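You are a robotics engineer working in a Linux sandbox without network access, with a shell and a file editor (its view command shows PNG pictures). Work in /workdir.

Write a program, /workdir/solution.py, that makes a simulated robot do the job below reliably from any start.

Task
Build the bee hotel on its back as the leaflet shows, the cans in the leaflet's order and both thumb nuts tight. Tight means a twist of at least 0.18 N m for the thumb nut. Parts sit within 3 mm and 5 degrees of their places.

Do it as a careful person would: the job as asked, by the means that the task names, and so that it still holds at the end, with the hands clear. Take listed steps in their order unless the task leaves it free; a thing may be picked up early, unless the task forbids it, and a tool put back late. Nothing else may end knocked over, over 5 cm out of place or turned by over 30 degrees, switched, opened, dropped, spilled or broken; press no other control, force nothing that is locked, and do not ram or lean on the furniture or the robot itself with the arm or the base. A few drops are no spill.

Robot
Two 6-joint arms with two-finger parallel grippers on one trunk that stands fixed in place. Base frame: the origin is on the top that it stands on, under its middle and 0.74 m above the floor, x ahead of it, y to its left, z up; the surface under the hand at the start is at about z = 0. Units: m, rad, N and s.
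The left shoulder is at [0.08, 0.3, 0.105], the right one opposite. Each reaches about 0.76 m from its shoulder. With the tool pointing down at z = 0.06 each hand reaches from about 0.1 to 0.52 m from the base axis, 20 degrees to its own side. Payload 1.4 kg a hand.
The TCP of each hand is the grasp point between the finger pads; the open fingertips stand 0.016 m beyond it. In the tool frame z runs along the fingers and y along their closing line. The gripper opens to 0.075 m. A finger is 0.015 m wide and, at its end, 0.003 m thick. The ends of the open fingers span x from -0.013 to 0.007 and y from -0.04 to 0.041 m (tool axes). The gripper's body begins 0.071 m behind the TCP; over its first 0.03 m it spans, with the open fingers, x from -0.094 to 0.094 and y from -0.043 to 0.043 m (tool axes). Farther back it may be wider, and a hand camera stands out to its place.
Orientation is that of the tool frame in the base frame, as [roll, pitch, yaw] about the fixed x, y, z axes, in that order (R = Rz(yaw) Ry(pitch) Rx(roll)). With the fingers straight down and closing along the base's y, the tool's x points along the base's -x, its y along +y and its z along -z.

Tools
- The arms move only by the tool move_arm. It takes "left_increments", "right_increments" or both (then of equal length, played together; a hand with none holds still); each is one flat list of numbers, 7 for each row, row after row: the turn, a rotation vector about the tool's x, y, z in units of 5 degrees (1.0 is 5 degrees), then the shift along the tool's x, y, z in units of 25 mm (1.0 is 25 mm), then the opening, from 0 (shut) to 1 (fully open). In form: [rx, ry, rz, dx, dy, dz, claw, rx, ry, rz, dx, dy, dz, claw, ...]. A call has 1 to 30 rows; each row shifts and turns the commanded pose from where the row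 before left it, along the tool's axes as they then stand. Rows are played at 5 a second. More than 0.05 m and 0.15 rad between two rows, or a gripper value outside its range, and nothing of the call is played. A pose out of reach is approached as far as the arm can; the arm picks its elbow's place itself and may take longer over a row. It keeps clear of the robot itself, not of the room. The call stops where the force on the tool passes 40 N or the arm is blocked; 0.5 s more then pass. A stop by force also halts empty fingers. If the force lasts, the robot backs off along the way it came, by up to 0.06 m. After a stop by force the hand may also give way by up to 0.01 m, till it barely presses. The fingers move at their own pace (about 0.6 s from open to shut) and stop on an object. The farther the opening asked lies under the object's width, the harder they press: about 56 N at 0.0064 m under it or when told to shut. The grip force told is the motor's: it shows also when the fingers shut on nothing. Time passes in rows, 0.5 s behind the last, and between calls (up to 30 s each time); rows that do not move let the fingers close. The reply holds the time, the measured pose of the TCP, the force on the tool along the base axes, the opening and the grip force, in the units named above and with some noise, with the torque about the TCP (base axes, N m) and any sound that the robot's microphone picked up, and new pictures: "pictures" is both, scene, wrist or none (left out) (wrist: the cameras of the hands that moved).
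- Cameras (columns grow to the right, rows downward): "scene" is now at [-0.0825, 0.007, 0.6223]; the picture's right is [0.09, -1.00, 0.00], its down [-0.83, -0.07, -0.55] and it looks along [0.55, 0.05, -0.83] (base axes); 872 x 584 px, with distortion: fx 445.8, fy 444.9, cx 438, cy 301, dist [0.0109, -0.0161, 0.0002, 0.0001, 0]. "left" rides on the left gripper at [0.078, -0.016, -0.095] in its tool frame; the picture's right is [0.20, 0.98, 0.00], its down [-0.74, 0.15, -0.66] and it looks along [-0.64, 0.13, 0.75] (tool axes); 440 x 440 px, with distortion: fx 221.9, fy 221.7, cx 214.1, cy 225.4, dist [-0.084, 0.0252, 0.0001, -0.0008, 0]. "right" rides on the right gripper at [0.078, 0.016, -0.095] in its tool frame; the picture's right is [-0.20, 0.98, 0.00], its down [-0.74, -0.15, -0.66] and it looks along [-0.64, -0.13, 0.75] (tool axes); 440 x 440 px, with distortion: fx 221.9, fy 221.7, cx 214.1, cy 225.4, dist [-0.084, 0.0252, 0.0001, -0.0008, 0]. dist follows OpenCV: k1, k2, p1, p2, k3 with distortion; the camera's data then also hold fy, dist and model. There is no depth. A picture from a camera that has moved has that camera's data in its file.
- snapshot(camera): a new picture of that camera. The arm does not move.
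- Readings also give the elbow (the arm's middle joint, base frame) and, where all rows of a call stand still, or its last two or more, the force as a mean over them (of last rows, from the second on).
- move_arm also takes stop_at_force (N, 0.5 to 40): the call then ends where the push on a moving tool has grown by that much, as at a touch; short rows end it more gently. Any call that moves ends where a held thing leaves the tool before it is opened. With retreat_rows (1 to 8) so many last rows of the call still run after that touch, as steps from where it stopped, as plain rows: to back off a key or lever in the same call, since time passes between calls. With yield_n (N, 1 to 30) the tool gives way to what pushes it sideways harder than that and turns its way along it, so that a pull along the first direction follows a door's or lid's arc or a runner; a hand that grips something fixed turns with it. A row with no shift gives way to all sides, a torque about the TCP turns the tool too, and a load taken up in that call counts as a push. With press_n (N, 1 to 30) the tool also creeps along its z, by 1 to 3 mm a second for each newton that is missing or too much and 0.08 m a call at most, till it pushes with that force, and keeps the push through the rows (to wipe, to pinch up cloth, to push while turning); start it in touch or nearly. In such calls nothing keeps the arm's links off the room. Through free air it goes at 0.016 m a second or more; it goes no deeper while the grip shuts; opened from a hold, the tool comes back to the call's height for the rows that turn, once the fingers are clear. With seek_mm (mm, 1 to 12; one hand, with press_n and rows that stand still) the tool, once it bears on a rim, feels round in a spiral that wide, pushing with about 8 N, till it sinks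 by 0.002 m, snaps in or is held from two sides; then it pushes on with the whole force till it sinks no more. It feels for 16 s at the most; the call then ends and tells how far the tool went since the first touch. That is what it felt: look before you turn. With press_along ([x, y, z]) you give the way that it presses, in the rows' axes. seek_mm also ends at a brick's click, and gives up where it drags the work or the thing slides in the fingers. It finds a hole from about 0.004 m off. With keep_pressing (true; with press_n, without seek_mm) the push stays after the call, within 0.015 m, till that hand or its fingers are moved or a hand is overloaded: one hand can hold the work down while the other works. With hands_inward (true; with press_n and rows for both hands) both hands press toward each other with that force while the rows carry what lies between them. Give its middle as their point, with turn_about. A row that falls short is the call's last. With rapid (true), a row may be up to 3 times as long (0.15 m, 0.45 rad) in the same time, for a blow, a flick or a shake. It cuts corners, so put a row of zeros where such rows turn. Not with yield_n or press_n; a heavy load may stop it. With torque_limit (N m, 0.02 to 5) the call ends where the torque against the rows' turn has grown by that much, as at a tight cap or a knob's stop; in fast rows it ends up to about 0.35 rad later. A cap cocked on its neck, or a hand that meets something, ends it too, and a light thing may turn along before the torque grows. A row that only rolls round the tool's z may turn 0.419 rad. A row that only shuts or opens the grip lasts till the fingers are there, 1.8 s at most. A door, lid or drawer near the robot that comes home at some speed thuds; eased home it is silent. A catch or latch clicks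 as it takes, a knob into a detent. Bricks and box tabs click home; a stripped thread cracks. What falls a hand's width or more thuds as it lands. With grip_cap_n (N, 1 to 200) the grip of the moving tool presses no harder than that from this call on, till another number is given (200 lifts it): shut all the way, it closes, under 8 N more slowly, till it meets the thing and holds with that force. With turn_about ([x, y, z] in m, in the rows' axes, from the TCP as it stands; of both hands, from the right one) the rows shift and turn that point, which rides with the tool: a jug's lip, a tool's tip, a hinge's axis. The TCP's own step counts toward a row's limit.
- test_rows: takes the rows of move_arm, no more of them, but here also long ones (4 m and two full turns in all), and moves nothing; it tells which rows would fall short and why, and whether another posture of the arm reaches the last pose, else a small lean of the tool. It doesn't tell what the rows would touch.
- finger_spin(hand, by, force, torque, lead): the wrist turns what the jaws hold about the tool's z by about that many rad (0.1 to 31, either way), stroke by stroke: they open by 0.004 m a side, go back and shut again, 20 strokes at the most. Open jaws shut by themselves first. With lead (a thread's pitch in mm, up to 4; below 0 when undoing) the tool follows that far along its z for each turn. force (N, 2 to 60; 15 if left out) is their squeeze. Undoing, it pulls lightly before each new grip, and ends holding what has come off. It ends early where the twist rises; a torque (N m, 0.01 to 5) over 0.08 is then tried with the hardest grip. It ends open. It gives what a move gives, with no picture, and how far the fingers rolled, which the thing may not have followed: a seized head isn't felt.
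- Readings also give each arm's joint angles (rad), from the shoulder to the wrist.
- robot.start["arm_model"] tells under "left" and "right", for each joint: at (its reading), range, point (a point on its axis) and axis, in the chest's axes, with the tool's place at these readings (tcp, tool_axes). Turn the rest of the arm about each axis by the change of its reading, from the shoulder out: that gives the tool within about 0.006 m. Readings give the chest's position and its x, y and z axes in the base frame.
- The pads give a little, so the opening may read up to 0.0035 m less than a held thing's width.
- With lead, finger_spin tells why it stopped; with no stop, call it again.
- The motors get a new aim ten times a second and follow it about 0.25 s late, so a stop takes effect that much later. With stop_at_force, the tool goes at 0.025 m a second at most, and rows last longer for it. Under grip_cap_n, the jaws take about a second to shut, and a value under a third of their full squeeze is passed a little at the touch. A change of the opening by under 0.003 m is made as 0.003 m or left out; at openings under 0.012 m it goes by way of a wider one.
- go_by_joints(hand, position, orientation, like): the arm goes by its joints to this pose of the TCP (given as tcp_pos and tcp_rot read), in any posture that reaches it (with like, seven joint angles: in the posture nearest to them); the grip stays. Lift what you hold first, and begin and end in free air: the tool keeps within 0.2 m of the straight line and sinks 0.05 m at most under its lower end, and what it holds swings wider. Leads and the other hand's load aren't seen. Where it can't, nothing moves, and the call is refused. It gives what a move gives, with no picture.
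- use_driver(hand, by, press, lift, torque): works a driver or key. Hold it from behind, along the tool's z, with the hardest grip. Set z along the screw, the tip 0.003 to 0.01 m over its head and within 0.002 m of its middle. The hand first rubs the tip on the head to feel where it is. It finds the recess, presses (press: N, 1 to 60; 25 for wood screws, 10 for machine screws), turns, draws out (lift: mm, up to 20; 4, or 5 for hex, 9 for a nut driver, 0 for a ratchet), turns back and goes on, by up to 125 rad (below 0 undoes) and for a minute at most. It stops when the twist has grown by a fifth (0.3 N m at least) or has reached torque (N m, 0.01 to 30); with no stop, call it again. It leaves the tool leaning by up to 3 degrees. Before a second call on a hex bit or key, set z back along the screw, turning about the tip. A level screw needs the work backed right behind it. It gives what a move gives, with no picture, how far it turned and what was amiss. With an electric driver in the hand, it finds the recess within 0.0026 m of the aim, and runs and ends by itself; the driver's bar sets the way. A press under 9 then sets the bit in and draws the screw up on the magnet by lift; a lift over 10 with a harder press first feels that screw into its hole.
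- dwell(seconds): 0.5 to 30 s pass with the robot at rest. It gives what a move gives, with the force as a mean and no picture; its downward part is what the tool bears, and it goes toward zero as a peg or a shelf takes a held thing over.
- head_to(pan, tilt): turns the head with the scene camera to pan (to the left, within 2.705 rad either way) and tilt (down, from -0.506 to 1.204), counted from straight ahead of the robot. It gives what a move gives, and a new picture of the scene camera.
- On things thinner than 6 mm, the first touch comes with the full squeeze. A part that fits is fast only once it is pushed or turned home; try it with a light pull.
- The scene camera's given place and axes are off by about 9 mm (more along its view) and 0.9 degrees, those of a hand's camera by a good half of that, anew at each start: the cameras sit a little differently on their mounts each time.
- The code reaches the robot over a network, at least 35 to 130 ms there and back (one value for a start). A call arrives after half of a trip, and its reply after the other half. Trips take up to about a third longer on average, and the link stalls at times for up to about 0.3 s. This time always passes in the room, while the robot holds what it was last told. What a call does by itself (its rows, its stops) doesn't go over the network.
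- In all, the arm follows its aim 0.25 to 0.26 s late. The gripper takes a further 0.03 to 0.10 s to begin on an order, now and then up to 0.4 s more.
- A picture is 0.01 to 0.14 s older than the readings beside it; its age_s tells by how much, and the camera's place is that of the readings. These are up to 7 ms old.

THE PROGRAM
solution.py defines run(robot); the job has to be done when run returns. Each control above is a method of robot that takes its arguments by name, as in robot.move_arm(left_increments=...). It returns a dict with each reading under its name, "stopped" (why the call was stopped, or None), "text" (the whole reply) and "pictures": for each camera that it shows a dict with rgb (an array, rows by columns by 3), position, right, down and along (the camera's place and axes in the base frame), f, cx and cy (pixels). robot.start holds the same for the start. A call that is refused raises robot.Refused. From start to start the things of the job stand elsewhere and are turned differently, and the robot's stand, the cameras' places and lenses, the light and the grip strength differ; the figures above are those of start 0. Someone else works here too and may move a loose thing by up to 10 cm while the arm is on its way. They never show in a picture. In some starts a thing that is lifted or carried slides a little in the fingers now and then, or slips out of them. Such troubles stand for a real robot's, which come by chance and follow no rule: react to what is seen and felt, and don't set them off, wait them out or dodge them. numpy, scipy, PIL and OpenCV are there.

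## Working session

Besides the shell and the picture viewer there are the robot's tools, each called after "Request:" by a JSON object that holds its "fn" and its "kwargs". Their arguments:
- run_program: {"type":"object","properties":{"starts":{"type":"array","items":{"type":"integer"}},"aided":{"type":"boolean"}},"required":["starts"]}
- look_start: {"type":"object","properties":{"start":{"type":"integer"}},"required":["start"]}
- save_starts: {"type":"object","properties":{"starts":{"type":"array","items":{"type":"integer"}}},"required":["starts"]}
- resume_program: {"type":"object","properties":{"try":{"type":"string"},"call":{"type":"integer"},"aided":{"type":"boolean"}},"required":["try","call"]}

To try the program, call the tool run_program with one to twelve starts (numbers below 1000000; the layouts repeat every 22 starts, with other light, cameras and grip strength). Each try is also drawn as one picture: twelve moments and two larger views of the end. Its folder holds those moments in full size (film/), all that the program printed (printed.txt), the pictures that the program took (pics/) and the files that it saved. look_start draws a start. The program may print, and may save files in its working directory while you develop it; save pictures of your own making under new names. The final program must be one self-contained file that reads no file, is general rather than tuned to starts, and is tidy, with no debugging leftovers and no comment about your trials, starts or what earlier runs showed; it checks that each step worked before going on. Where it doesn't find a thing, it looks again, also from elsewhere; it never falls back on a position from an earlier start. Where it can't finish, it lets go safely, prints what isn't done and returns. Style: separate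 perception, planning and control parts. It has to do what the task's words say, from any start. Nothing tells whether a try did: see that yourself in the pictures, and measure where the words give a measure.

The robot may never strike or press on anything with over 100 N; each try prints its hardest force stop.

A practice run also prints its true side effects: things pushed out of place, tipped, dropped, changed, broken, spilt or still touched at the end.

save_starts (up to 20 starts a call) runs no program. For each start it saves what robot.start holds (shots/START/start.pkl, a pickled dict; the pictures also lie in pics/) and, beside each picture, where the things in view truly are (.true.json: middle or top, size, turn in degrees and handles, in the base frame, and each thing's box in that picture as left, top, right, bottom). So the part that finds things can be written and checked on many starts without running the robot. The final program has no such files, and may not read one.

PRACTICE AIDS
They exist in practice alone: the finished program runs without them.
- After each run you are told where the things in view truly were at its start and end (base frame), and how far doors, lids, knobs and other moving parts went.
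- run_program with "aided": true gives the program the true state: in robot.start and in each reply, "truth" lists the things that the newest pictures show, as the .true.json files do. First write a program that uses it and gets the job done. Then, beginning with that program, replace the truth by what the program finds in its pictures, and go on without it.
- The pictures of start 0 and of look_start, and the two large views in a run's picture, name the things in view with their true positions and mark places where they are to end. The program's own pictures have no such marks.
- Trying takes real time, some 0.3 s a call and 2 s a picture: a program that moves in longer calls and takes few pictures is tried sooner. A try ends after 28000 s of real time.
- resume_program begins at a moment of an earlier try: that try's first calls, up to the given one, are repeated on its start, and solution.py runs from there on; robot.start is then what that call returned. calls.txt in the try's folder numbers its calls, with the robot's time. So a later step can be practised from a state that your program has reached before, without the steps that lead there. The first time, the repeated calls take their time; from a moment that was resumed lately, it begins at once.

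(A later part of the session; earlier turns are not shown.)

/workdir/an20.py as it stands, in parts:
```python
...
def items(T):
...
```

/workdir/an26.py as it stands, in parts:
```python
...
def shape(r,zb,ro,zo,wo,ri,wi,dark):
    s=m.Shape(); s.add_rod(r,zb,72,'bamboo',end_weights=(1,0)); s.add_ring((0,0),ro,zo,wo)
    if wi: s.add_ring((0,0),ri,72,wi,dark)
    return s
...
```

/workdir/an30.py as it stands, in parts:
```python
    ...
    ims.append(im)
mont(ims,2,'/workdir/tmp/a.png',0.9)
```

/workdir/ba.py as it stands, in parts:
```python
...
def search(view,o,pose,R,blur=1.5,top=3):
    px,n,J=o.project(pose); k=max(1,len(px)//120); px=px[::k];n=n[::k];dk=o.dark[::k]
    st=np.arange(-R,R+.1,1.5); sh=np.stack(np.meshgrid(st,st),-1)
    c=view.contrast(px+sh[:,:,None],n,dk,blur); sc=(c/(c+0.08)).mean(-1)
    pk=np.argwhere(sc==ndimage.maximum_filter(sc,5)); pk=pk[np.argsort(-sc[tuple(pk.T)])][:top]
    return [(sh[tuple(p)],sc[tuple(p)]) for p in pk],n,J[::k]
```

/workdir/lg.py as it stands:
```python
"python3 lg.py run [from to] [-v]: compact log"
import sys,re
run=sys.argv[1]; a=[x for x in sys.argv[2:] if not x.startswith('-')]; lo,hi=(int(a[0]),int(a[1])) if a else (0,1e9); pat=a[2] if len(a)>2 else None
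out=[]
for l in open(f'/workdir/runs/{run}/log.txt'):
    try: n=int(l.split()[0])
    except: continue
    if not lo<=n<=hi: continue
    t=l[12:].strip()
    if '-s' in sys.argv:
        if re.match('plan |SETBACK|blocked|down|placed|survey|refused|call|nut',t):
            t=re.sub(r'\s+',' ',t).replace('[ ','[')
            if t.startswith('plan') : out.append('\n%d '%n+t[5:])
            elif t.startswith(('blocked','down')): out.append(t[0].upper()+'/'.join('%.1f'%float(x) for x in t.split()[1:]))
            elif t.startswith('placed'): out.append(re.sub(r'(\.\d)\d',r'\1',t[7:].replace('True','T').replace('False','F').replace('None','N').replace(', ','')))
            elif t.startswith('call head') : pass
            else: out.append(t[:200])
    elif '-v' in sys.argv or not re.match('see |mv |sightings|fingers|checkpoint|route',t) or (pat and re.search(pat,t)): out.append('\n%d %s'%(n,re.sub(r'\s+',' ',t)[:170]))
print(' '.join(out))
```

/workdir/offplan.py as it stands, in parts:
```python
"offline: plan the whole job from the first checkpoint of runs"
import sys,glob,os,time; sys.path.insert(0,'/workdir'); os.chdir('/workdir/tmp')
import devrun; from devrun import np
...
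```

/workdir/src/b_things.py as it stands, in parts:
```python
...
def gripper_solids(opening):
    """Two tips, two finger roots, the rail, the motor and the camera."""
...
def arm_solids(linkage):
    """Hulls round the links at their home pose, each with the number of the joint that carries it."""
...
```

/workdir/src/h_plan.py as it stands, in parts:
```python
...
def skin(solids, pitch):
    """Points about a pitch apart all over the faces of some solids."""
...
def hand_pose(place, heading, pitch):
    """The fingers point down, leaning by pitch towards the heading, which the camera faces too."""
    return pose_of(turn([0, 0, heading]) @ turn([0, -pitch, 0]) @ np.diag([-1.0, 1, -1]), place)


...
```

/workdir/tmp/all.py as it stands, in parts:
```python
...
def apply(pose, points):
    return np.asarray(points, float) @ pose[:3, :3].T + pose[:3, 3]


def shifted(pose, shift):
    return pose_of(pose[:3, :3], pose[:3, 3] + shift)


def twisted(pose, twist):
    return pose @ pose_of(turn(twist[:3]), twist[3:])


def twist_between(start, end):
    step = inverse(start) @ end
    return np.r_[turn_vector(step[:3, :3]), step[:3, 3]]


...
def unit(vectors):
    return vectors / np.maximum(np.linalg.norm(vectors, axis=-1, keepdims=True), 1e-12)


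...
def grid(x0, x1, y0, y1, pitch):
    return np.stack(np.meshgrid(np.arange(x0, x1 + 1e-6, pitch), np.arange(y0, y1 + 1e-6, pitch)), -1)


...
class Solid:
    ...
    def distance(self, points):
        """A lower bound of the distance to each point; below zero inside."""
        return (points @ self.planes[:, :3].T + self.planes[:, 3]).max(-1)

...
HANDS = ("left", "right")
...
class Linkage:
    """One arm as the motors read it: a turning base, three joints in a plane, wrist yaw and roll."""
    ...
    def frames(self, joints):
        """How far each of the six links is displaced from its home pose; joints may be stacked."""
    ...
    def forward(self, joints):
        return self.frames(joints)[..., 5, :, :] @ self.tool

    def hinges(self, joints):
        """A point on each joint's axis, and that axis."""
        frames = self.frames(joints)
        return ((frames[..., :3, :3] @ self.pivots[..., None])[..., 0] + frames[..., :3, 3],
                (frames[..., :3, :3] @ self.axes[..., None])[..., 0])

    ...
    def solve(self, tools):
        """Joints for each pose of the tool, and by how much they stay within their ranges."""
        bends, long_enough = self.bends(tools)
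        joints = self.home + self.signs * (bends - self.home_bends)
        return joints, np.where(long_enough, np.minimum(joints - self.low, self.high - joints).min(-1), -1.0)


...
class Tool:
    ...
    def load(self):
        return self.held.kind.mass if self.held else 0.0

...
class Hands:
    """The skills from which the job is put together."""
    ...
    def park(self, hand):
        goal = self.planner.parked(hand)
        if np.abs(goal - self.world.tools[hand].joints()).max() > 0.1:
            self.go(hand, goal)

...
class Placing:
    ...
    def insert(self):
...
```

```bash
cd /workdir; cat src/c_linkage.py; cat > an32.py <<'E'
import pickle,sys,numpy as np,glob
np.set_printoptions(precision=2,suppress=True,linewidth=200)
for run in sys.argv[1:]:
    R=pickle.load(open(f'runs/{run}/record.pkl','rb')); last=-99
    for i,(n,a,r) in enumerate(R):
        for k,v in r.items():
            if 'out of reach' in k:
                h=k.split()[0]
                if i-last>6: print(run,i+1,h,np.array(r[h+'_tcp_pos'])*1000,np.degrees(r[h+'_tcp_rot']),np.array(r[h+'_joint angles']),v[:90])
                last=i
E
python3 an32.py 024_start6 024_start11; python3 lg.py 024_start11 -s | sed -e 's/call move_arm {[^}]*} {} \[[^]]*\] \[[^]]*\]//g' | cut -c1-900
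```

```text
# ======================================================================================
# The arms' kinematics
# ======================================================================================

JOINTS = [0, 1, 3, 4, 5, 6]     # the readings hold a seventh joint that this arm lacks


class Linkage:
    """One arm as the motors read it: a turning base, three joints in a plane, wrist yaw and roll."""

    def __init__(self, start, hand):
        model, chest = start["arm_model"][hand], np.array(start["chest position"]) * 1000
        self.home = np.array(model["at"])[JOINTS]
        self.low, self.high = np.array(model["range"])[JOINTS].T
        self.pivots = np.array(model["point"])[JOINTS] * 1000 + chest
        self.axes = unit(np.array(model["axis"], float)[JOINTS])
        self.skews = np.array([skew(axis) for axis in self.axes])
        self.tool = pose_of(Rotation.from_matrix(np.array(model["tool_axes"]).T).as_matrix(),
                            np.array(model["tcp"]) * 1000 + chest)
        self.base = self.pivots[0] * [1, 1, 0]
        wrist = self.pivots[5] + self.axes[5] * (self.axes[5] @ (self.pivots[4] - self.pivots[5]))
        self.wrist = apply(inverse(self.tool), wrist)
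        outward = unit((wrist - self.base) * [1, 1, 0])
        shoulder, elbow, knuckle, wrist = ((point - self.base) @ (outward + 1j * UP)
                                           for point in (*self.pivots[1:4], wrist))
        self.shoulder, self.upper, self.fore = shoulder, abs(elbow - shoulder), abs(knuckle - elbow)
        self.knuckle = (knuckle - wrist) * np.exp(-1j * np.angle(1j * self.tool[:3, 2] @ (outward + 1j * UP)))
        self.signs = np.sign([self.axes[0] @ UP, -1, -1, -1, self.axes[4] @ outward, self.axes[5] @ self.tool[:3, 2]])
        self.home_bends = self.bends(self.tool)[0]

    def frames(self, joints):
        """How far each of the six links is displaced from its home pose; joints may be stacked."""
        angles = (np.asarray(joints, float) - self.home)[..., None, None]
        rotations = np.eye(3) + np.sin(angles) * self.skews + (1 - np.cos(angles)) * (self.skews @ self.skews)
        frames = np.zeros(rotations.shape[:-2] + (4, 4))
        frames[..., :3, :3], frames[..., 3, 3] = rotations, 1
        frames[..., :3, 3] = self.pivots - (rotations @ self.pivots[..., None])[..., 0]
        for link in range(1, 6):
            frames[..., link, :, :] = frames[..., link - 1, :, :] @ frames[..., link, :, :]
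        return frames

    def forward(self, joints):
        return self.frames(joints)[..., 5, :, :] @ self.tool

    def hinges(self, joints):
        """A point on each joint's axis, and that axis."""
        frames = self.frames(joints)
        return ((frames[..., :3, :3] @ self.pivots[..., None])[..., 0] + frames[..., :3, 3],
                (frames[..., :3, :3] @ self.axes[..., None])[..., 0])

    def jacobian(self, joints):
        """The tool's twist for a turn of each joint."""
        tool, (pivots, axes) = self.forward(joints), self.hinges(joints)
        return np.hstack([axes @ tool[:3, :3], np.cross(axes, tool[:3, 3] - pivots) @ tool[:3, :3]]).T

    def bends(self, tools):
        """The six angles that put the tool at each pose, and whether the arm is long enough."""
        wrist = tools[..., :3, :3] @ self.wrist + tools[..., :3, 3] - self.base
        heading = np.arctan2(wrist[..., 1], wrist[..., 0])
        outward = unit(wrist * [1, 1, 0])
        plane, fingers = outward + 1j * UP, tools[..., :3, 2]
        pitch = np.angle(1j * (fingers * plane).sum(-1))
        yaw = np.arcsin(np.clip((fingers * np.cross(UP, outward)).sum(-1), -1, 1))
        ahead = np.cos(pitch)[..., None] * outward + np.sin(pitch)[..., None] * UP
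        roll = np.arctan2((tools[..., :3, 1] * ahead).sum(-1), -(tools[..., :3, 0] * ahead).sum(-1))
        span = (wrist * plane).sum(-1) + self.knuckle * np.exp(1j * pitch) - self.shoulder
        cosine = (self.upper ** 2 + np.abs(span) ** 2 - self.fore ** 2) / (2 * self.upper * np.abs(span))
        upper = np.angle(span) + np.arccos(np.clip(cosine, -1, 1))
        fore = np.angle(span - self.upper * np.exp(1j * upper))
        return np.stack([heading, upper, fore - upper, pitch - fore, yaw, roll], -1), np.abs(cosine) < 1

    def solve(self, tools):
        """Joints for each pose of the tool, and by how much they stay within their ranges."""
        bends, long_enough = self.bends(tools)
        joints = self.home + self.signs * (bends - self.home_bends)
        return joints, np.where(long_enough, np.minimum(joints - self.low, self.high - joints).min(-1), -1.0)
024_start6 333 left [ 18.7 114.1 159.1] [172.69  -6.02  18.39] [ 2.09 -0.22  0.    1.91  1.44  1.74 -0.74] row 23 (row 23: the arm would meet the robot's body; short by 0.003 m and 0.017 rad)
024_start6 553 left [ 130.5 -202.8   64.2] [-177.9    36.9    63.71] [ 1.34  0.62  0.    1.31  0.7   1.15 -0.59] row 9 (row 9: the arm would meet the robot's body; short by 0.009 m and 0.017 rad)
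024_start6 609 right [ 127.9 -208.2   63.1] [-179.28  -19.88  -60.56] [ 1.47 -0.23  0.    2.39  1.26  1.78 -0.59] row 10 (row 10: the arm would meet the robot's body; short by 0.003 m and 0.052 rad)
survey ['blue', 'yellow', 'red'] [] 
24 divider left 1.14 direct  0.0069 D1.3/1.9 [TT] [0.1 0.1 -0.2 0.6 -0.3 1.9] 
52 divider left 0.30 direct  0.0069 D-0.3/-0.2 [TT] [-0.1 -0.1 -0. -0.7 0.5 0.7] 
84 block left 0.81 direct  0.0556 D0.1/0.2 [TT] [0.2 0.5 0.1 -0.1 0.4 0.7] 
116 cane left 1.31 direct  0.0145 D0.8/0.8 [TTT] [0.0 0.0 0.0 0.0 0.0 0.2] 
143 cane left 1.09 direct  0.0145 D-0.2/-0.2 [TTT] [0.1 -0.1 0.0 0.4 0.4 -0.3] 
171 cane left 0.90 direct  0.0145 D0.8/0.8 [TTT] [0.1 -0.0 -0.1 0.2 0.7 0.9 ] 
198 cane left 0.93 direct  0.0144 D-0.4/-0.4 [TTT] [0.2 0.0 -0.0 0.5 0.4 -0.3 ] 
225 cane left 0.64 direct  0.0145 D-0.6/-0.6 [TTT] [0.1 0.4 0.0 -0.4 0.8 -0.2] 
251 cane left 1.00 direct  0.0145 D-0.8/-0.8 [TTT] [0.0 0.0 0.0 0.3 0.2 -0.8] 
280 cane left 0.62 direct  0.0145 D3.2/3.2 [TTT] [-0.3 -0.1 0.1 1.6 0.3 2.8] 
310 cane left 1.09 direct  0.0145 D3.2/3.2 [TFT] [-0.2 0.1 -0.1 0.6 0.7 2.9] 
337 blue can left 2.59 direct  0.0516 D-0.6/-0.6 [TT] [-0.1 0.1 -0.1 -0.6 -0.2 -0.4] 
365 yellow can left 3.73 direct  0.0508 D0.1/0.1 [TT] [-0.0 0.3 0.0 -0.2 -1.0 -1.4] 
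396 red can left 4.22 direct refused it found no way there; nothing moved  0.0513 D0.4/0.4 [TT] [-0.5 0.2 -0.0 0.4 -1.1 -1.3] 
427 cork right 3.04 direct  0.0193 D-1.2/-1.2 [TT] [0.4 0.4 -0. -0.6 0.1 0.2] 
457 cork left 0.01 direct  0.0193 D-0.1/-0.1 [TT] [-0.1 0.2 -0.1 0.1 0.2 -0.1] 
483 log left 2.00 direct  0.0439 D0.9/0.9 [TT] [0.7 1.1 -0.0 -0.0 0.1 -0.8] 
508 roof left 1.45 direct  0.025 call move_arm {'left_increments': 20} {'stopped': 'stopped in row 8 (left hand): the held thing left the tool; the commanded pose is now the measured one', 'stopped in row 8 (left hand)': 'the held th SETBACK the roof has slipped out 
527 roof right 1.86 direct  0.025 D-1.2/-0.1 [TT] [0. -0.3 0.1 -0.3 0.2 0.6 ] 
561 thumb nut left 3.81 direct  0.0241 nut on 0.01 1.63 nut pull 0.37 1.16 [TT] [0.4 -0.1 0.3 -1.1 2.4 1.8] 
592 thumb nut right 1.96 direct  0.0248 nut on 2.59 1.70 nut pull 2.96 3.58 B4.6/4.6 nut on -0.01 0.42 nut pull 0.76 -0.03 [TT] [0.0 -0.1 0.3 -1.2 -0.4 1.1] nut sweep left 0.00 180.00  0.0253 nut stroke 5.26 0.08  0.0255 nut stroke 5.19 0.08  0.0253 nut stroke 4.68 0.02  0.0252 nut stroke 4.28 0.06  0.025 nut stroke 3.76 0.06  0.0253 nut stroke 3.33 0.02  0.0248 nut stroke 2.94 0.01  0.0248 nut stroke 2.37 0.06  0.0248 nut stroke 1.89 0.05  0.0248 nut stroke 1.31 0.05  0.0248 nut stroke 0.77 0.06  0.0248 nut stroke 0.22 0.10  0.0252 nut stroke 0.00 0.15  0.0248 nut torque 0.28 nut torque 0.31 nut torque 0.24 nut torque 0.27 nut torque 0.18 nut torque 0.08 nut torque 0.32 nut torque 0.37 nut torque 0.43 nut torque 0.39 nut torque 0.47  0.0362 nut done True -0.50 nut sweep left 6.00 180.00  0.0249 nut stroke 8.30 0.00  0.0253 nut stroke 7.58 0.05  0.0249 nut stroke 6.93 0.06  0.0252 nut st
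```

```bash
cd /workdir; cat > solution.py <<'E'
import sys; sys.path.insert(0,'/workdir')
import devrun, traceback, pickle, time
import numpy as np
def run(robot):
    m=devrun.load(); D=m.DEG
    rng=np.random.default_rng(int(abs(robot.start['left_tcp_pos'][0])*1e5))
    out=[]; t0=time.time()
    L={h:m.Linkage(robot.start,h) for h in m.HANDS}
    H=m.Hands(robot)
    for h in m.HANDS: H.park(h)
    n=0
    while n<700 and time.time()-t0<450:
        h=m.HANDS[n%2]; lk=L[h]; s=1 if h=='left' else -1
        P=(rng.uniform(-20,220),s*rng.uniform(-330,480),rng.uniform(15,190))
        T=m.hand_pose(P,rng.uniform(-np.pi,np.pi),rng.uniform(-26,37)*D)
        q,sp=lk.solve(T)
        if sp<0.03: continue
        # a safe way in: from ahead and above
        A=m.shifted(T,np.array([130,0,60.])); qa,sa=lk.solve(A)
        if sa<0.03: continue
        cur=H.arms[h].command; q0=lk.solve(cur)[0]
        qs=[q0+(qa-q0)*t for t in np.linspace(0,1,8)[1:]]+[qa+(q-qa)*t for t in np.linspace(0,1,24)[1:]]
        rows=[]
        for qq in qs:
            Pn=lk.forward(qq); st=m.twist_between(cur,Pn); cur=m.twisted(cur,st)
            rows+=[*(st[:3]/(5*D)),*(st[3:]/25),0.5]
        try: r=robot.test_rows(**{h+'_increments':[float(x) for x in rows]})
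        except robot.Refused as e: r={'text':'REFUSED '+str(e)}
        n+=1
        if n<6: print(r['text'][:600], list(r))
        out.append((h,np.array(qs),r['text']))
    pickle.dump((out,robot.start['arm_model'],robot.start['chest position']),open('map.pkl','wb')); print(n,time.time()-t0)
E
```

```text
(no output)
```

Request:
{"fn": "run_program", "kwargs": {"starts": [6]}}

```text
start 6: the program ran to its end; ended at 84 s after 702 calls; force stops 0; side effects: none; picture: runs/025_start6/film.png
truly, at the start (base frame, m): bee hotel frame middle [0.298, 0.262, 0.039], turned -90.0 degrees; divider board middle [0.427, 0.468, 0.031], turned -93.0 degrees; divider board middle [0.479, 0.466, 0.031], turned -93.0 degrees; cane block middle [0.326, 0.489, 0.031], turned -95.0 degrees; bamboo cane middle [0.312, 0.027, 0.042], turned -88.0 degrees; bamboo cane middle [0.354, 0.029, 0.042], turned -88.0 degrees; bamboo cane middle [0.314, -0.017, 0.042], turned -88.0 degrees; bamboo cane middle [0.356, -0.015, 0.042], turned -88.0 degrees; bamboo cane middle [0.316, -0.061, 0.042], turned -88.0 degrees; bamboo cane middle [0.358, -0.059, 0.042], turned -88.0 degrees; bamboo cane middle [0.318, -0.105, 0.042], turned -88.0 degrees; bamboo cane middle [0.36, -0.103, 0.042], turned -88.0 degrees; nesting can middle [0.099, 0.096, 0.036], turned -177.0 degrees; nesting can middle [0.195, 0.607, 0.036], turned -20.0 degrees; nesting can middle [0.183, 0.423, 0.036], turned -116.0 degrees; drilled log middle [0.231, -0.06, 0.027], turned -122.0 degrees
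truly, at the end (base frame, m): bee hotel frame middle [0.298, 0.262, 0.039], turned -90.0 degrees; divider board middle [0.427, 0.468, 0.031], turned -93.0 degrees; divider board middle [0.479, 0.466, 0.031], turned -93.0 degrees; cane block middle [0.326, 0.489, 0.031], turned -95.0 degrees; bamboo cane middle [0.312, 0.027, 0.042], turned -88.0 degrees; bamboo cane middle [0.354, 0.029, 0.042], turned -88.0 degrees; bamboo cane middle [0.314, -0.017, 0.042], turned -88.0 degrees; bamboo cane middle [0.356, -0.015, 0.042], turned -88.0 degrees; bamboo cane middle [0.316, -0.061, 0.042], turned -88.0 degrees; bamboo cane middle [0.358, -0.059, 0.042], turned -88.0 degrees; bamboo cane middle [0.318, -0.105, 0.042], turned -88.0 degrees; bamboo cane middle [0.36, -0.103, 0.042], turned -88.0 degrees; nesting can middle [0.099, 0.096, 0.036], turned -177.0 degrees; nesting can middle [0.183, 0.423, 0.036], turned -116.0 degrees; drilled log middle [0.231, -0.06, 0.027], turned -122.0 degrees; drilled cork middle [0.442, 0.061, 0.023], turned 64.0 degrees
every row is in reach ['stopped', 'text', 'every row is in reach', 'pictures']
every row is in reach ['stopped', 'text', 'every row is in reach', 'pictures']
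every row is in reach ['stopped', 'text', 'every row is in reach', 'pictures']
right hand would fall short: row 18, 19, 20, 21, 22, 23, 24, 25, 26, 27, 28, 29, 30 (row 18: the arm would meet the robot's body; short by 0.005 m and 0.0 rad; no clear posture reaches the last pose from here; it does with the tool turned by [0.192, -0.157, 0.087] rad about the base axes) ['stopped', 'text', 'right hand would fall short', 'pictures']
every row is in reach ['stopped', 'text', 'every row is in reach', 'pictures']
700 106.33301067352295
```

```bash
cd /workdir; cat > an33.py <<'E'
import pickle,re,numpy as np,os,collections
os.chdir('/workdir/tmp'); import sys; sys.path.insert(0,'/workdir'); import devrun; m=devrun.load()
np.set_printoptions(precision=2,suppress=True,linewidth=200)
out,model,chest=pickle.load(open('/workdir/runs/025_start6/map.pkl','rb'))
st={'arm_model':model,'chest position':chest}; L={h:m.Linkage(st,h) for h in m.HANDS}
print(collections.Counter(re.sub(r'[-\d\.]+,? ?','',t)[:110] for h,q,t in out))
OK=[];BAD=[]
for h,q,t in out:
    g=re.search(r'short: ((?:row )?[\d, ]+)\(row (\d+): ([^;]*); short by ([\d\.]+) m',t)
    if not g: OK+=[(h,x) for x in q[7::2]]+[(h,q[-1])]; continue
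    k=int(g.group(2))-1
    if 'body' in g.group(3) and k>7:
        BAD.append((h,q[k],q[k-1],float(g.group(4)))); OK+=[(h,x) for x in q[7:k]]
print(len(OK),len(BAD))
pickle.dump((OK,BAD,st),open('/workdir/tmp/selfc.pkl','wb'))
import matplotlib; matplotlib.use('Agg'); import matplotlib.pyplot as plt
f,ax=plt.subplots(1,2,figsize=(14,10))
for a,hh in zip(ax,m.HANDS):
    for h,q,q0,s in BAD:
        if h==hh:
            P=L[h].forward(q); a.plot(-P[1,3],P[0,3],'r.')
            for pt,c in (((-44,0,-150),'b'),((90,0,-100),'g')):
                p=m.apply(P,pt); a.plot([-P[1,3],-p[1]],[P[0,3],p[0]],c,lw=.5)
            a.text(-P[1,3],P[0,3],'%d'%P[2,3],fontsize=7)
    a.set_aspect(1); a.grid(); a.set_title(hh)
plt.tight_layout(); plt.savefig('/workdir/tmp/a.png',dpi=100)
E
python3 an33.py
```

```text
Counter({'every row is in reach': 422, "left hand would fall short: row (row : the arm would meet the robot's body; short by m and rad; no clear postu": 131, "right hand would fall short: row (row : the arm would meet the robot's body; short by m and rad; no clear post": 130, "right hand would fall short: row (row : the arm would meet the robot's body; short by m and rad; another postu": 8, "left hand would fall short: row (row : the arm would meet the robot's body; short by m and rad; another postur": 7, 'left hand would fall short: row (row : the arm would meet the other arm; short by m and rad; another posture o': 1, 'left hand would fall short: row (row : the arm would meet the other arm; short by m and rad; no clear posture ': 1})
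9210 254Traceback (most recent call last):
  File "/workdir/an33.py", line 16, in <module>
    import matplotlib; matplotlib.use('Agg'); import matplotlib.pyplot as plt
    ^^^^^^^^^^^^^^^^^
ModuleNotFoundError: No module named 'matplotlib'
```

```bash
cd /workdir; cat > an34.py <<'E'
import pickle,re,numpy as np,os,collections
os.chdir('/workdir/tmp'); import sys; sys.path.insert(0,'/workdir'); import devrun; m=devrun.load()
np.set_printoptions(precision=0,suppress=True,linewidth=200)
OK,BAD,st=pickle.load(open('selfc.pkl','rb')); L={h:m.Linkage(st,h) for h in m.HANDS}
print(L['left'].pivots, L['left'].base)
g=m.gripper_solids(38)
parts={'tips':m.skin(g[:2],10),'roots':m.skin(g[2:4],15),'rail':m.skin(g[4:5],15),'motor':m.skin(g[5:6],20),'cam':m.skin(g[6:],15)}
def feats(h,Q):
    lk=L[h]; F=lk.frames(Q); T=F[:,5]@lk.tool; sol=m.arm_solids(lk); s=1 if h=='left' else -1
    pts={k:v@T[:,:3,:3].transpose(0,2,1)+T[:,None,:3,3] for k,v in parts.items()}
    for i,(l,so) in enumerate(sol):
        if i>=2:
            v=m.skin([so],25); pts['link%d'%i]=v@F[:,l,:3,:3].transpose(0,2,1)+F[:,l,None,:3,3]
    o={}
    for k,p in pts.items():
        o['mast',k]=np.hypot(p[...,0]+10,p[...,1]).min(1)
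        def cyl(c,r,top):
            d=np.hypot(p[...,0]-c[0],p[...,1]-c[1])-r; z=p[...,2]-top
            return np.where((d>0)&(z>0),np.hypot(d,z),np.maximum(d,z)).min(1)
        o['foot',k]=cyl((0,0),56,45)
        o['other',k]=cyl((60,-300*s),50,140)
        if not k.startswith('link'):
            o['own',k]=cyl((60,300*s),50,140)
            loc=np.einsum('nij,npj->npi',np.linalg.inv(F[:,1])[:,:3,:3],p)+np.linalg.inv(F[:,1])[:,None,:3,3]
            o['upper',k]=sol[1][1].distance(loc).min(1)
    return o
def allf(S):
    r=[feats(h,np.array([x[1] for x in S if x[0]==h])) for h in m.HANDS]
    return {k:np.r_[r[0][k],r[1][k]] for k in r[0]}
OK=OK[::2]
A,B=allf(OK),allf(BAD)
for k in A: print(k,np.percentile(A[k],[0,0.1,0.5,2]),'explains',(B[k]<A[k].min()+6).sum())
pickle.dump((A,B),open('selff.pkl','wb'))
ex=np.array([B[k]-A[k].min() for k in A]); print(np.percentile(ex.min(0),[10,25,50,75,90,97,100])); print(collections.Counter([list(A)[i] for i in ex.argmin(0)]))
E
python3 an34.py
```

```text
[[ 60. 300.  64.]
 [ 80. 300. 105.]
 [191. 299. 345.]
 [443. 297. 361.]
 [482. 296. 287.]
 [442. 296. 252.]] [ 60. 300.   0.]
('mast', 'tips') [25. 30. 44. 71.] explains 5
('foot', 'tips') [ 8. 13. 18. 34.] explains 19
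('other', 'tips') [34. 44. 68. 98.] explains 0
('own', 'tips') [15. 20. 29. 41.] explains 10
('upper', 'tips') [ 8. 13. 20. 33.] explains 11
('mast', 'roots') [ 3. 11. 25. 48.] explains 4
('foot', 'roots') [13. 19. 28. 44.] explains 10
('other', 'roots') [32. 43. 53. 83.] explains 1
('own', 'roots') [ 3. 10. 22. 32.] explains 4
('upper', 'roots') [ 8. 11. 19. 28.] explains 13
('mast', 'rail') [ 1.  2. 11. 29.] explains 15
('foot', 'rail') [31. 49. 57. 72.] explains 0
('other', 'rail') [24. 28. 38. 76.] explains 2
('own', 'rail') [ 7. 13. 24. 32.] explains 6
('upper', 'rail') [14. 16. 23. 32.] explains 24
('mast', 'motor') [ 2.  4. 16. 41.] explains 8
('foot', 'motor') [ 60.  85.  95. 109.] explains 0
('other', 'motor') [ 50.  63.  77. 106.] explains 1
('own', 'motor') [34. 48. 56. 65.] explains 3
('upper', 'motor') [36. 45. 54. 63.] explains 3
('mast', 'cam') [ 0.  2.  3. 20.] explains 16
('foot', 'cam') [10. 35. 46. 67.] explains 0
('other', 'cam') [ 42.  44.  84. 109.] explains 1
('own', 'cam') [-35. -25. -11.   3.] explains 1
('upper', 'cam') [-33. -32. -21.  -5.] explains 6
('mast', 'link2') [ 4. 17. 42. 68.] explains 1
('foot', 'link2') [164. 190. 197. 228.] explains 1
('other', 'link2') [289. 292. 305. 348.] explains 2
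('mast', 'link3') [ 1.  2.  6. 16.] explains 12
('foot', 'link3') [158. 193. 204. 219.] explains 0
('other', 'link3') [117. 138. 160. 187.] explains 1
('mast', 'link4') [ 0.  2.  6. 28.] explains 11
('foot', 'link4') [ 78. 110. 124. 148.] explains 0
('other', 'link4') [ 43.  50.  77. 107.] explains 3
[-2.  3.  9. 19. 30. 34. 50.]
Counter({('upper', 'rail'): 55, ('upper', 'cam'): 29, ('foot', 'tips'): 21, ('upper', 'tips'): 18, ('own', 'tips'): 17, ('mast', 'rail'): 14, ('mast', 'cam'): 13, ('upper', 'roots'): 11, ('upper', 'motor'): 9, ('mast', 'link3'): 9, ('own', 'rail'): 8, ('foot', 'roots'): 8, ('mast', 'link4'): 6, ('mast', 'tips'): 6, ('own', 'cam'): 6, ('mast', 'motor'): 5, ('other', 'rail'): 5, ('own', 'motor'): 4, ('foot', 'link2'): 2, ('other', 'link2'): 2, ('foot', 'rail'): 2, ('other', 'motor'): 1, ('other', 'link4'): 1, ('mast', 'link2'): 1, ('other', 'link3'): 1})
```

```bash
cd /workdir; cat > an35.py <<'E'
import pickle,re,numpy as np,os,collections,cv2
os.chdir('/workdir/tmp'); import sys; sys.path.insert(0,'/workdir'); import devrun; m=devrun.load()
np.set_printoptions(precision=0,suppress=True,linewidth=200)
OK,BAD,st=pickle.load(open('selfc.pkl','rb')); L={h:m.Linkage(st,h) for h in m.HANDS}
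BAD=[x for h in m.HANDS for x in BAD if x[0]==h]
A,B=pickle.load(open('selff.pkl','rb'))
keys=[k for k in A if k[0]!='mast']
ex=np.array([B[k]-A[k].min() for k in keys]); idx=np.argsort(-ex.min(0))[:72:3]
tiles=[]
for i in idx:
    h,q,q0,s=BAD[i]; lk=L[h]; F=lk.frames(q); T=F[5]@lk.tool
    sol=[(m.apply(T,s_.corners),(0,0,200)) for s_ in m.gripper_solids(38)]+[(m.apply(F[l],s_.corners),(200,0,0)) for l,s_ in m.arm_solids(lk)]+[(s_.corners,(0,130,0)) for s_ in m.FIXTURES]
    im=np.full((300,300,3),255,np.uint8)
    for P,c in sol:
        for pr in (np.c_[150-P[:,1]*.3,110-P[:,0]*.3],np.c_[150-P[:,1]*.3,295-P[:,2]*.3]):
            cv2.polylines(im,[cv2.convexHull(pr.astype(np.int32))],True,c)
    cv2.putText(im,'%s %s %.0f'%(*keys[ex[:,i].argmin()],ex[:,i].min()),(3,12),0,.45,0); tiles.append(im)
cv2.imwrite('a.png',np.vstack([np.hstack(tiles[i:i+6]) for i in range(0,24,6)]))
E
python3 an35.py
```

```text
(no output)
```

View /workdir/tmp/a.png

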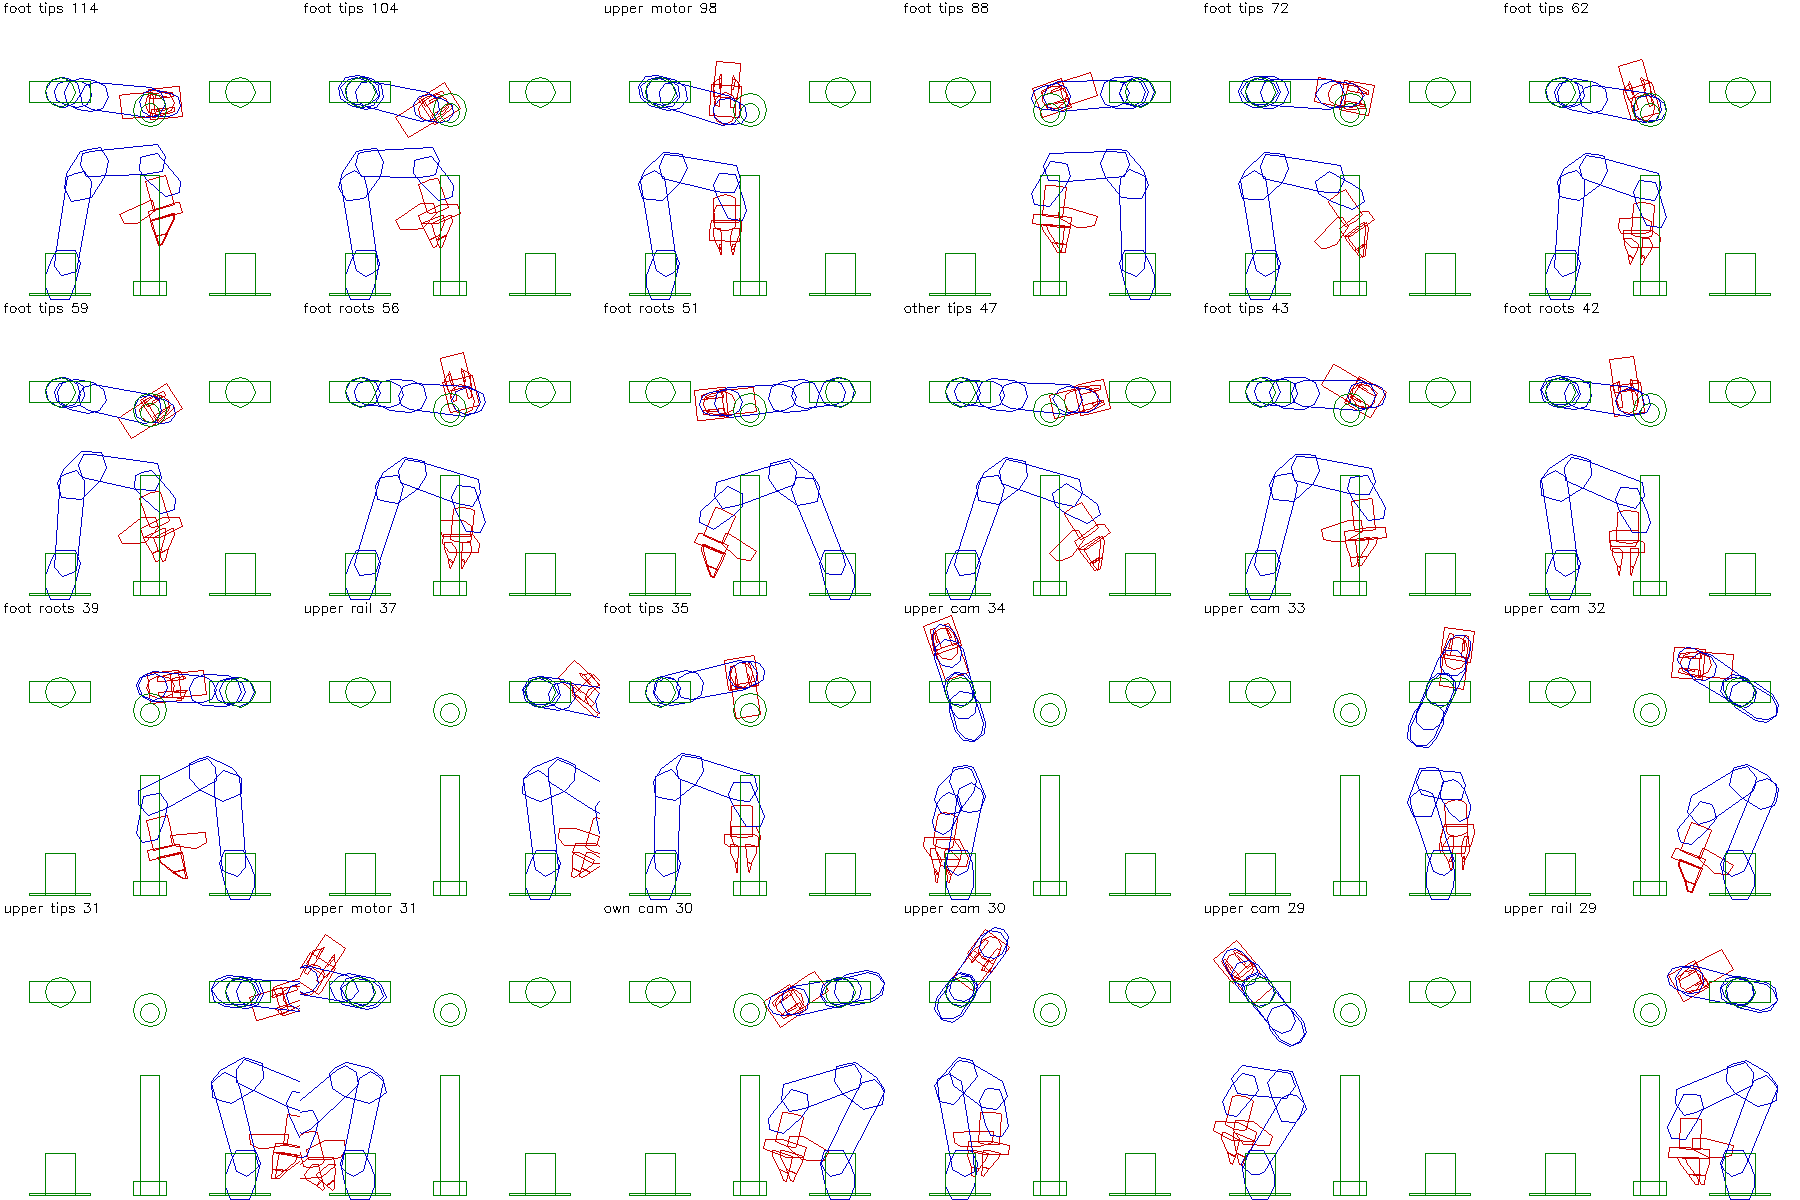

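```bash
cd /workdir; cat > an36.py <<'E'
import pickle,re,numpy as np,os,collections,cv2
from scipy.optimize import least_squares
os.chdir('/workdir/tmp'); import sys; sys.path.insert(0,'/workdir'); import devrun; m=devrun.load()
np.set_printoptions(precision=0,suppress=True,linewidth=200)
OK,BAD,st=pickle.load(open('selfc.pkl','rb')); L={h:m.Linkage(st,h) for h in m.HANDS}
def prep(S,j=1):
    o=[]
    for h in m.HANDS:
        Q=np.array([x[j] for x in S if x[0]==h]); lk=L[h]; F=lk.frames(Q); T=F[:,5]@lk.tool; piv=lk.hinges(Q)[0]
        o.append((T,piv))
    return [np.concatenate([o[0][i],o[1][i]]) for i in range(2)]
A=prep(OK); B=prep(BAD)
def seg(p,a,b):
    d=b-a; t=np.clip(((p-a)*d).sum(-1)/(d*d).sum(-1),0,1); return np.linalg.norm(p-a-t[...,None]*d,axis=-1)
def gap(x,D,detail=False):
    T,piv=D; balls=x[:15].reshape(5,3); C=np.c_[balls[:,0],0*balls[:,0],balls[:,1]]
    P=C@T[:,:3,:3].transpose(0,2,1)+T[:,None,:3,3]; r=balls[:,2]
    g=[seg(P,piv[:,None,1],piv[:,None,2])-r-x[15]]
    for s in (1,-1): g.append(seg(P,np.array([x[16],300*s,0]),np.array([x[16],300*s,x[17]]))-r-x[18])
    g.append(seg(P,np.array([x[19],0,0]),np.array([x[20],0,500]))-r-x[21])
    g.append(np.linalg.norm(P-(x[22],0,0),axis=-1)-r-x[23])
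    g=np.array(g)
    return g if detail else g.min((0,2))
x0=np.array([0,0,25, -15,-45,40, -45,-85,50, -44,-160,45, 40,-95,30,  40, 60,110,50, -40,-80,30, 0,65.])
near=gap(x0,A)<60; A=[a[near] for a in A]
def res(x): return np.r_[np.maximum(0,-gap(x,A))*.6,gap(x,B)+3,(x-x0)*.05]
s=least_squares(res,x0,loss='soft_l1',f_scale=4); x=s.x
print(x[:15].reshape(5,3),x[15:]); print('ok',np.percentile(gap(x,A),[0,.1,.5,1,3]),'bad',np.percentile(gap(x,B),[0,10,50,90,97,100]))
g=gap(x,B,True); print(collections.Counter(np.unravel_index(g[:,i].argmin(),g[:,i].shape) for i in range(g.shape[1])))
for i in np.argsort(-gap(x,B))[:10]: print(gap(x,B)[i].round(),np.unravel_index(g[:,i].argmin(),g[:,i].shape),B[0][i,:3,3],B[0][i,:3,0]*10,B[0][i,:3,2]*10)
E
python3 an36.py
```

```text
[[  -7.  -22.   39.]
 [ -30.  -63.   71.]
 [ -46.  -89.   77.]
 [ -44. -160.   45.]
 [  92. -132.   13.]] [  41.   30.   28.  106.   11. -111.   12.   -7.   83.]
ok [-22. -22. -16. -10.  -5.] bad [-24. -11.   0.  15.  24.  36.]
Counter({(np.int64(0), np.int64(1)): 44, (np.int64(0), np.int64(4)): 40, (np.int64(2), np.int64(1)): 31, (np.int64(4), np.int64(0)): 24, (np.int64(3), np.int64(2)): 21, (np.int64(1), np.int64(1)): 18, (np.int64(4), np.int64(1)): 14, (np.int64(3), np.int64(1)): 12, (np.int64(1), np.int64(0)): 11, (np.int64(0), np.int64(2)): 10, (np.int64(3), np.int64(4)): 9, (np.int64(0), np.int64(0)): 8, (np.int64(2), np.int64(0)): 7, (np.int64(1), np.int64(2)): 2, (np.int64(4), np.int64(2)): 2, (np.int64(4), np.int64(4)): 1})
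36.0 (np.int64(4), np.int64(4)) [127. -91.  67.] [-5.  7. -6.] [ 3. -5. -8.]
34.0 (np.int64(4), np.int64(0)) [ 21. 120.  76.] [ 1. -9. -4.] [-0.  4. -9.]
29.0 (np.int64(3), np.int64(4)) [ 65. -69. 173.] [-5.  7. -5.] [ 3. -4. -9.]
28.0 (np.int64(4), np.int64(1)) [ 96. -69.  73.] [-5.  7. -6.] [ 3. -5. -8.]
28.0 (np.int64(4), np.int64(1)) [ 75. 103.  69.] [-2. -8. -6.] [ 1.  6. -8.]
24.0 (np.int64(0), np.int64(4)) [105. 437.  97.] [-6. -7. -3.] [ 2.  2. -9.]
24.0 (np.int64(1), np.int64(0)) [101. 433.  69.] [ 4. -9.  3.] [  1.  -3. -10.]
24.0 (np.int64(3), np.int64(4)) [ 90.  -7. 104.] [-9. -3. -1.] [  1.   0. -10.]
23.0 (np.int64(0), np.int64(4)) [ 120. -128.   71.] [ 1. -8. -5.] [-1.  5. -9.]
23.0 (np.int64(0), np.int64(4)) [ 217. -208.   77.] [-5. -7. -5.] [ 3.  4. -9.]
```

```bash
cd /workdir; cat > an37.py <<'E'
exec(open('an36.py').read().split('def gap')[0])
hs=np.r_[[1]*sum(x[0]=='left' for x in OK),[-1]*sum(x[0]=='right' for x in OK)]; A.append(hs)
B.append(np.r_[[1]*sum(x[0]=='left' for x in BAD),[-1]*sum(x[0]=='right' for x in BAD)])
def cloud(x):
    pts=[(x[0],s*x[1],x[2]) for s in(1,-1)]+[(x[3],s*x[4],x[5]) for s in(1,0,-1)]+[(x[6],s*x[7],x[8]) for s in(1,0,-1)]+[(x[9],s*x[10],x[11]) for s in(1,0,-1)]
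    return np.array(pts)
def gap(x,D,detail=False):
    T,piv,h=D; C=cloud(x); C=np.repeat(C[None],len(T),0); C[:,-3:,1]+=x[24]*h[:,None]
    P=C@T[:,:3,:3].transpose(0,2,1)+T[:,None,:3,3]
    d=m.unit(piv[:,2]-piv[:,1]); out=m.unit((piv[:,3]-piv[:,0])*(1,1,0)); side=np.cross(m.UP,out); fw=np.cross(side,d)
    g=[seg(P,(piv[:,1]+x[12]*fw)[:,None],(piv[:,2]+x[13]*fw)[:,None])-x[15]]
    for s in (1,-1): g.append(seg(P,np.array([x[16],300*s,0]),np.array([x[16],300*s,x[17]]))-x[18])
    g.append(seg(P,np.array([x[19],0,0]),np.array([x[20],0,500]))-x[21])
    g.append(np.linalg.norm(P-(x[22],0,0),axis=-1)-x[23])
    g=np.array(g)
    return g if detail else g.min((0,2))
best=None
rng=np.random.default_rng(0)
x0=np.array([0,22,16, -94,45,-85, 5,45,-85, 80,20,-100, 0,0,0,55, 60,110,70, -40,-80,40, 0,85., 0])
near=gap(x0,A)<60; A=[a[near] for a in A]
def res(x): return np.r_[np.maximum(0,-gap(x,A))*.6,gap(x,B)+3,(x-x0)*.05]
for t in range(6):
    s=least_squares(res,x0+rng.normal(size=len(x0))*12*(t>0),loss='soft_l1',f_scale=4,max_nfev=60); print(s.cost)
    if best is None or s.cost<best.cost: best=s
x=best.x
print(x[:12].reshape(4,3),x[12:]); print('ok',np.percentile(gap(x,A),[0,.1,.5,1,3]),'bad',np.percentile(gap(x,B),[0,10,50,90,97,100]))
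g=gap(x,B,True); print(collections.Counter(tuple(map(int,np.unravel_index(g[:,i].argmin(),g[:,i].shape))) for i in range(g.shape[1])))
for i in np.argsort(-gap(x,B))[:10]: print(gap(x,B)[i].round(),*np.unravel_index(g[:,i].argmin(),g[:,i].shape),B[2][i],B[0][i,:3,3],B[0][i,:3,0]*10,B[0][i,:3,2]*10, B[1][i,3])
E
python3 an37.py
```

```text
3134.756079279911
6011.743706283532
2770.4941493286287
3105.2891965342324
4228.757011313919
2762.2517897777925
[[ -12.   20.  -12.]
 [ -78.   48.  -64.]
 [  -5.   44.  -45.]
 [  81.    1. -125.]] [   2.   -4.   -0.   64.   29.   17.  135.   44. -167.   39.  -11.  107.  -21.]
ok [-15. -11.  -6.  -4.  -1.] bad [-13.  -8.  -2.   5.  13.  26.]
Counter({(0, 8): 29, (0, 5): 28, (0, 10): 27, (3, 2): 15, (0, 7): 15, (4, 1): 12, (2, 5): 11, (3, 8): 10, (2, 7): 10, (3, 4): 9, (2, 1): 9, (3, 7): 7, (3, 10): 7, (0, 2): 7, (1, 5): 6, (3, 5): 6, (3, 3): 5, (0, 4): 5, (1, 7): 4, (1, 1): 4, (4, 0): 4, (1, 0): 3, (1, 2): 3, (2, 0): 3, (4, 7): 2, (2, 4): 2, (4, 3): 2, (4, 5): 2, (2, 2): 1, (3, 6): 1, (1, 10): 1, (0, 9): 1, (0, 0): 1, (1, 4): 1, (4, 2): 1})
26.0 3 2 1 [ 81. 133. 100.] [7. 6. 3.] [  2.   2. -10.] [ 11.  56. 319.]
23.0 1 0 1 [101. 433.  69.] [ 4. -9.  3.] [  1.  -3. -10.] [ 63. 533. 287.]
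17.0 2 1 1 [ 125. -174.   59.] [-3.  8. -5.] [ 2. -5. -8.] [103. -89. 287.]
15.0 1 0 1 [ 49. 173.  64.] [-4.  9.  0.] [ -0.   0. -10.] [ 70. 125. 302.]
15.0 1 7 1 [ 92. 156.  73.] [ 8.  4. -5.] [-4. -2. -9.] [135. 173. 313.]
14.0 2 5 -1 [ 116. -170.   43.] [ 4. -9.  3.] [  1.  -3. -10.] [ 80. -72. 262.]
14.0 2 7 -1 [  93. -444.   72.] [8. 4. 4.] [ 4.  2. -9.] [ -17. -510.  274.]
13.0 2 1 -1 [  98. -428.   75.] [6. 7. 4.] [ 3.  3. -9.] [  24. -526.  283.]
13.0 2 1 1 [ 116. -174.   50.] [ 0.  9. -5.] [-0. -5. -9.] [114. -96. 281.]
12.0 2 5 -1 [ 116. -166.   52.] [ 5. -9. -0.] [ -0.   0. -10.] [  97. -137.  294.]
```

```bash
cd /workdir; cat ed.py; cat src/a_geometry.py | sed -n 1,140p; grep -n "HOUSING\|self.links\|world.links" src/*.py
```

```text
def sub(f,a,b,n=1):
    f='/workdir/src/'+f if '/' not in f else f
    s=open(f).read(); assert s.count(a)==n,(f,a[:60],s.count(a)); open(f,'w').write(s.replace(a,b))
def between(f,a,b,new):
    "replace from the start of a up to the start of b (None: the end)"
    f='/workdir/src/'+f if '/' not in f else f
    s=open(f).read(); assert s.count(a)==1,(f,a,s.count(a)); i=s.index(a); j=len(s) if b is None else s.index(b,i+1); open(f,'w').write(s[:i]+new+s[j:])
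import functools
import itertools
import math
from dataclasses import dataclass, replace

import cv2
import numpy as np
from scipy import ndimage
from scipy.optimize import linear_sum_assignment
from scipy.spatial import ConvexHull
from scipy.spatial.transform import Rotation

# ======================================================================================
# Geometry. Lengths are in mm and angles in rad; a pose is a 4 x 4 matrix, and a twist
# is a small change of a pose in its own axes: three turns, then three shifts.
# ======================================================================================

DEG = math.pi / 180
UP = np.array([0.0, 0.0, 1.0])


def turn(vector):
    return cv2.Rodrigues(np.asarray(vector, float))[0]


def turn_vector(matrix):
    return Rotation.from_matrix(matrix).as_rotvec()


def pose_of(rotation=None, place=(0, 0, 0)):
    pose = np.eye(4)
    if rotation is not None:
        pose[:3, :3] = rotation
    pose[:3, 3] = place
    return pose


def level_pose(x, y, z=0.0, yaw=0.0):
    return pose_of(turn([0, 0, yaw]), (x, y, z))


def level_poses(places):
    """Upright poses on the table for any stack of (x, y, yaw)."""
    x, y, yaw = np.moveaxis(np.asarray(places, float), -1, 0)
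    poses = np.tile(np.eye(4), x.shape + (1, 1))
    poses[..., 0, 0], poses[..., 0, 1], poses[..., 0, 3] = np.cos(yaw), -np.sin(yaw), x
    poses[..., 1, 0], poses[..., 1, 1], poses[..., 1, 3] = np.sin(yaw), np.cos(yaw), y
    return poses


def inverse(pose):
    return pose_of(pose[:3, :3].T, -pose[:3, :3].T @ pose[:3, 3])


def apply(pose, points):
    return np.asarray(points, float) @ pose[:3, :3].T + pose[:3, 3]


def shifted(pose, shift):
    return pose_of(pose[:3, :3], pose[:3, 3] + shift)


def twisted(pose, twist):
    return pose @ pose_of(turn(twist[:3]), twist[3:])


def twist_between(start, end):
    step = inverse(start) @ end
    return np.r_[turn_vector(step[:3, :3]), step[:3, 3]]


def skew(v):
    return np.array([[0, -v[2], v[1]], [v[2], 0, -v[0]], [-v[1], v[0], 0]])


def adjoint(pose):
    """Carries a twist from a child's axes to its parent's; pose is the child in the parent."""
    rotation = pose[:3, :3]
    return np.block([[rotation, np.zeros((3, 3))], [skew(pose[:3, 3]) @ rotation, rotation]])


def unit(vectors):
    return vectors / np.maximum(np.linalg.norm(vectors, axis=-1, keepdims=True), 1e-12)


def wrap(angle, period=2 * math.pi):
    return (angle + period / 2) % period - period / 2


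def yaw_of(pose):
    return math.atan2(pose[1, 0], pose[0, 0])


def lean_of(pose):
    return math.acos(min(1.0, max(-1.0, pose[2, 2])))


def circle(radius, count, centre=(0, 0)):
    angles = np.arange(count) * 2 * math.pi / count
    return np.c_[np.cos(angles), np.sin(angles)] * radius + centre


def rectangle(x0, x1, y0, y1):
    return np.array([(x0, y0), (x1, y0), (x1, y1), (x0, y1)], float)


def grid(x0, x1, y0, y1, pitch):
    return np.stack(np.meshgrid(np.arange(x0, x1 + 1e-6, pitch), np.arange(y0, y1 + 1e-6, pitch)), -1)


def at_height(outline, z):
    outline = np.asarray(outline, float).reshape(-1, 2)
    return np.c_[outline, np.full(len(outline), float(z))]


class Solid:
    """A convex body, given by its corners."""

    def __init__(self, corners):
        self.corners = np.asarray(corners, float)
        self.planes = np.unique(ConvexHull(self.corners).equations.round(5), axis=0)
        self.centre = (self.corners.min(0) + self.corners.max(0)) / 2
        self.radius = np.linalg.norm(self.corners - self.centre, axis=1).max()

    @classmethod
    def prism(cls, outline, bottom, top):
        return cls(np.vstack([at_height(outline, bottom), at_height(outline, top)]))

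    def distance(self, points):
        """A lower bound of the distance to each point; below zero inside."""
        return (points @ self.planes[:, :3].T + self.planes[:, 3]).max(-1)

    def hides(self, eye, points, margin):
        """Whether the body, grown by margin, lies between the eye and each point."""
        gap = self.planes[:, :3] @ eye + self.planes[:, 3] - margin
        rate = (points - eye) @ self.planes[:, :3].T
        reach = -gap / np.where(np.abs(rate) < 1e-9, 1e-9, rate)
        enter = np.where(rate < 0, reach, 0).max(1)
        leave = np.where(rate >= 0, reach, 1).min(1)
        return np.maximum(enter, 0) < np.minimum(leave, 1)
src/g_scene.py:72:        self.tools, self.links, self.tints, self.things = {}, {}, {}, []
src/g_scene.py:76:            self.tools[hand], self.links[hand] = tool, arm_solids(tool.linkage)
src/g_scene.py:109:                blockers += [(solid, frames[link], 8) for link, solid in self.links[hand]]
src/h_plan.py:28:HOUSING = skin(gripper_solids(FULL_OPENING)[4:], 60)
src/h_plan.py:171:            points = HOUSING @ poses[:, :3, :3].transpose(0, 2, 1) + poses[:, None, :3, 3]
src/h_plan.py:172:            gaps.append(self.world.links[arm][1][1].distance(points).min(1) - margin)
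```

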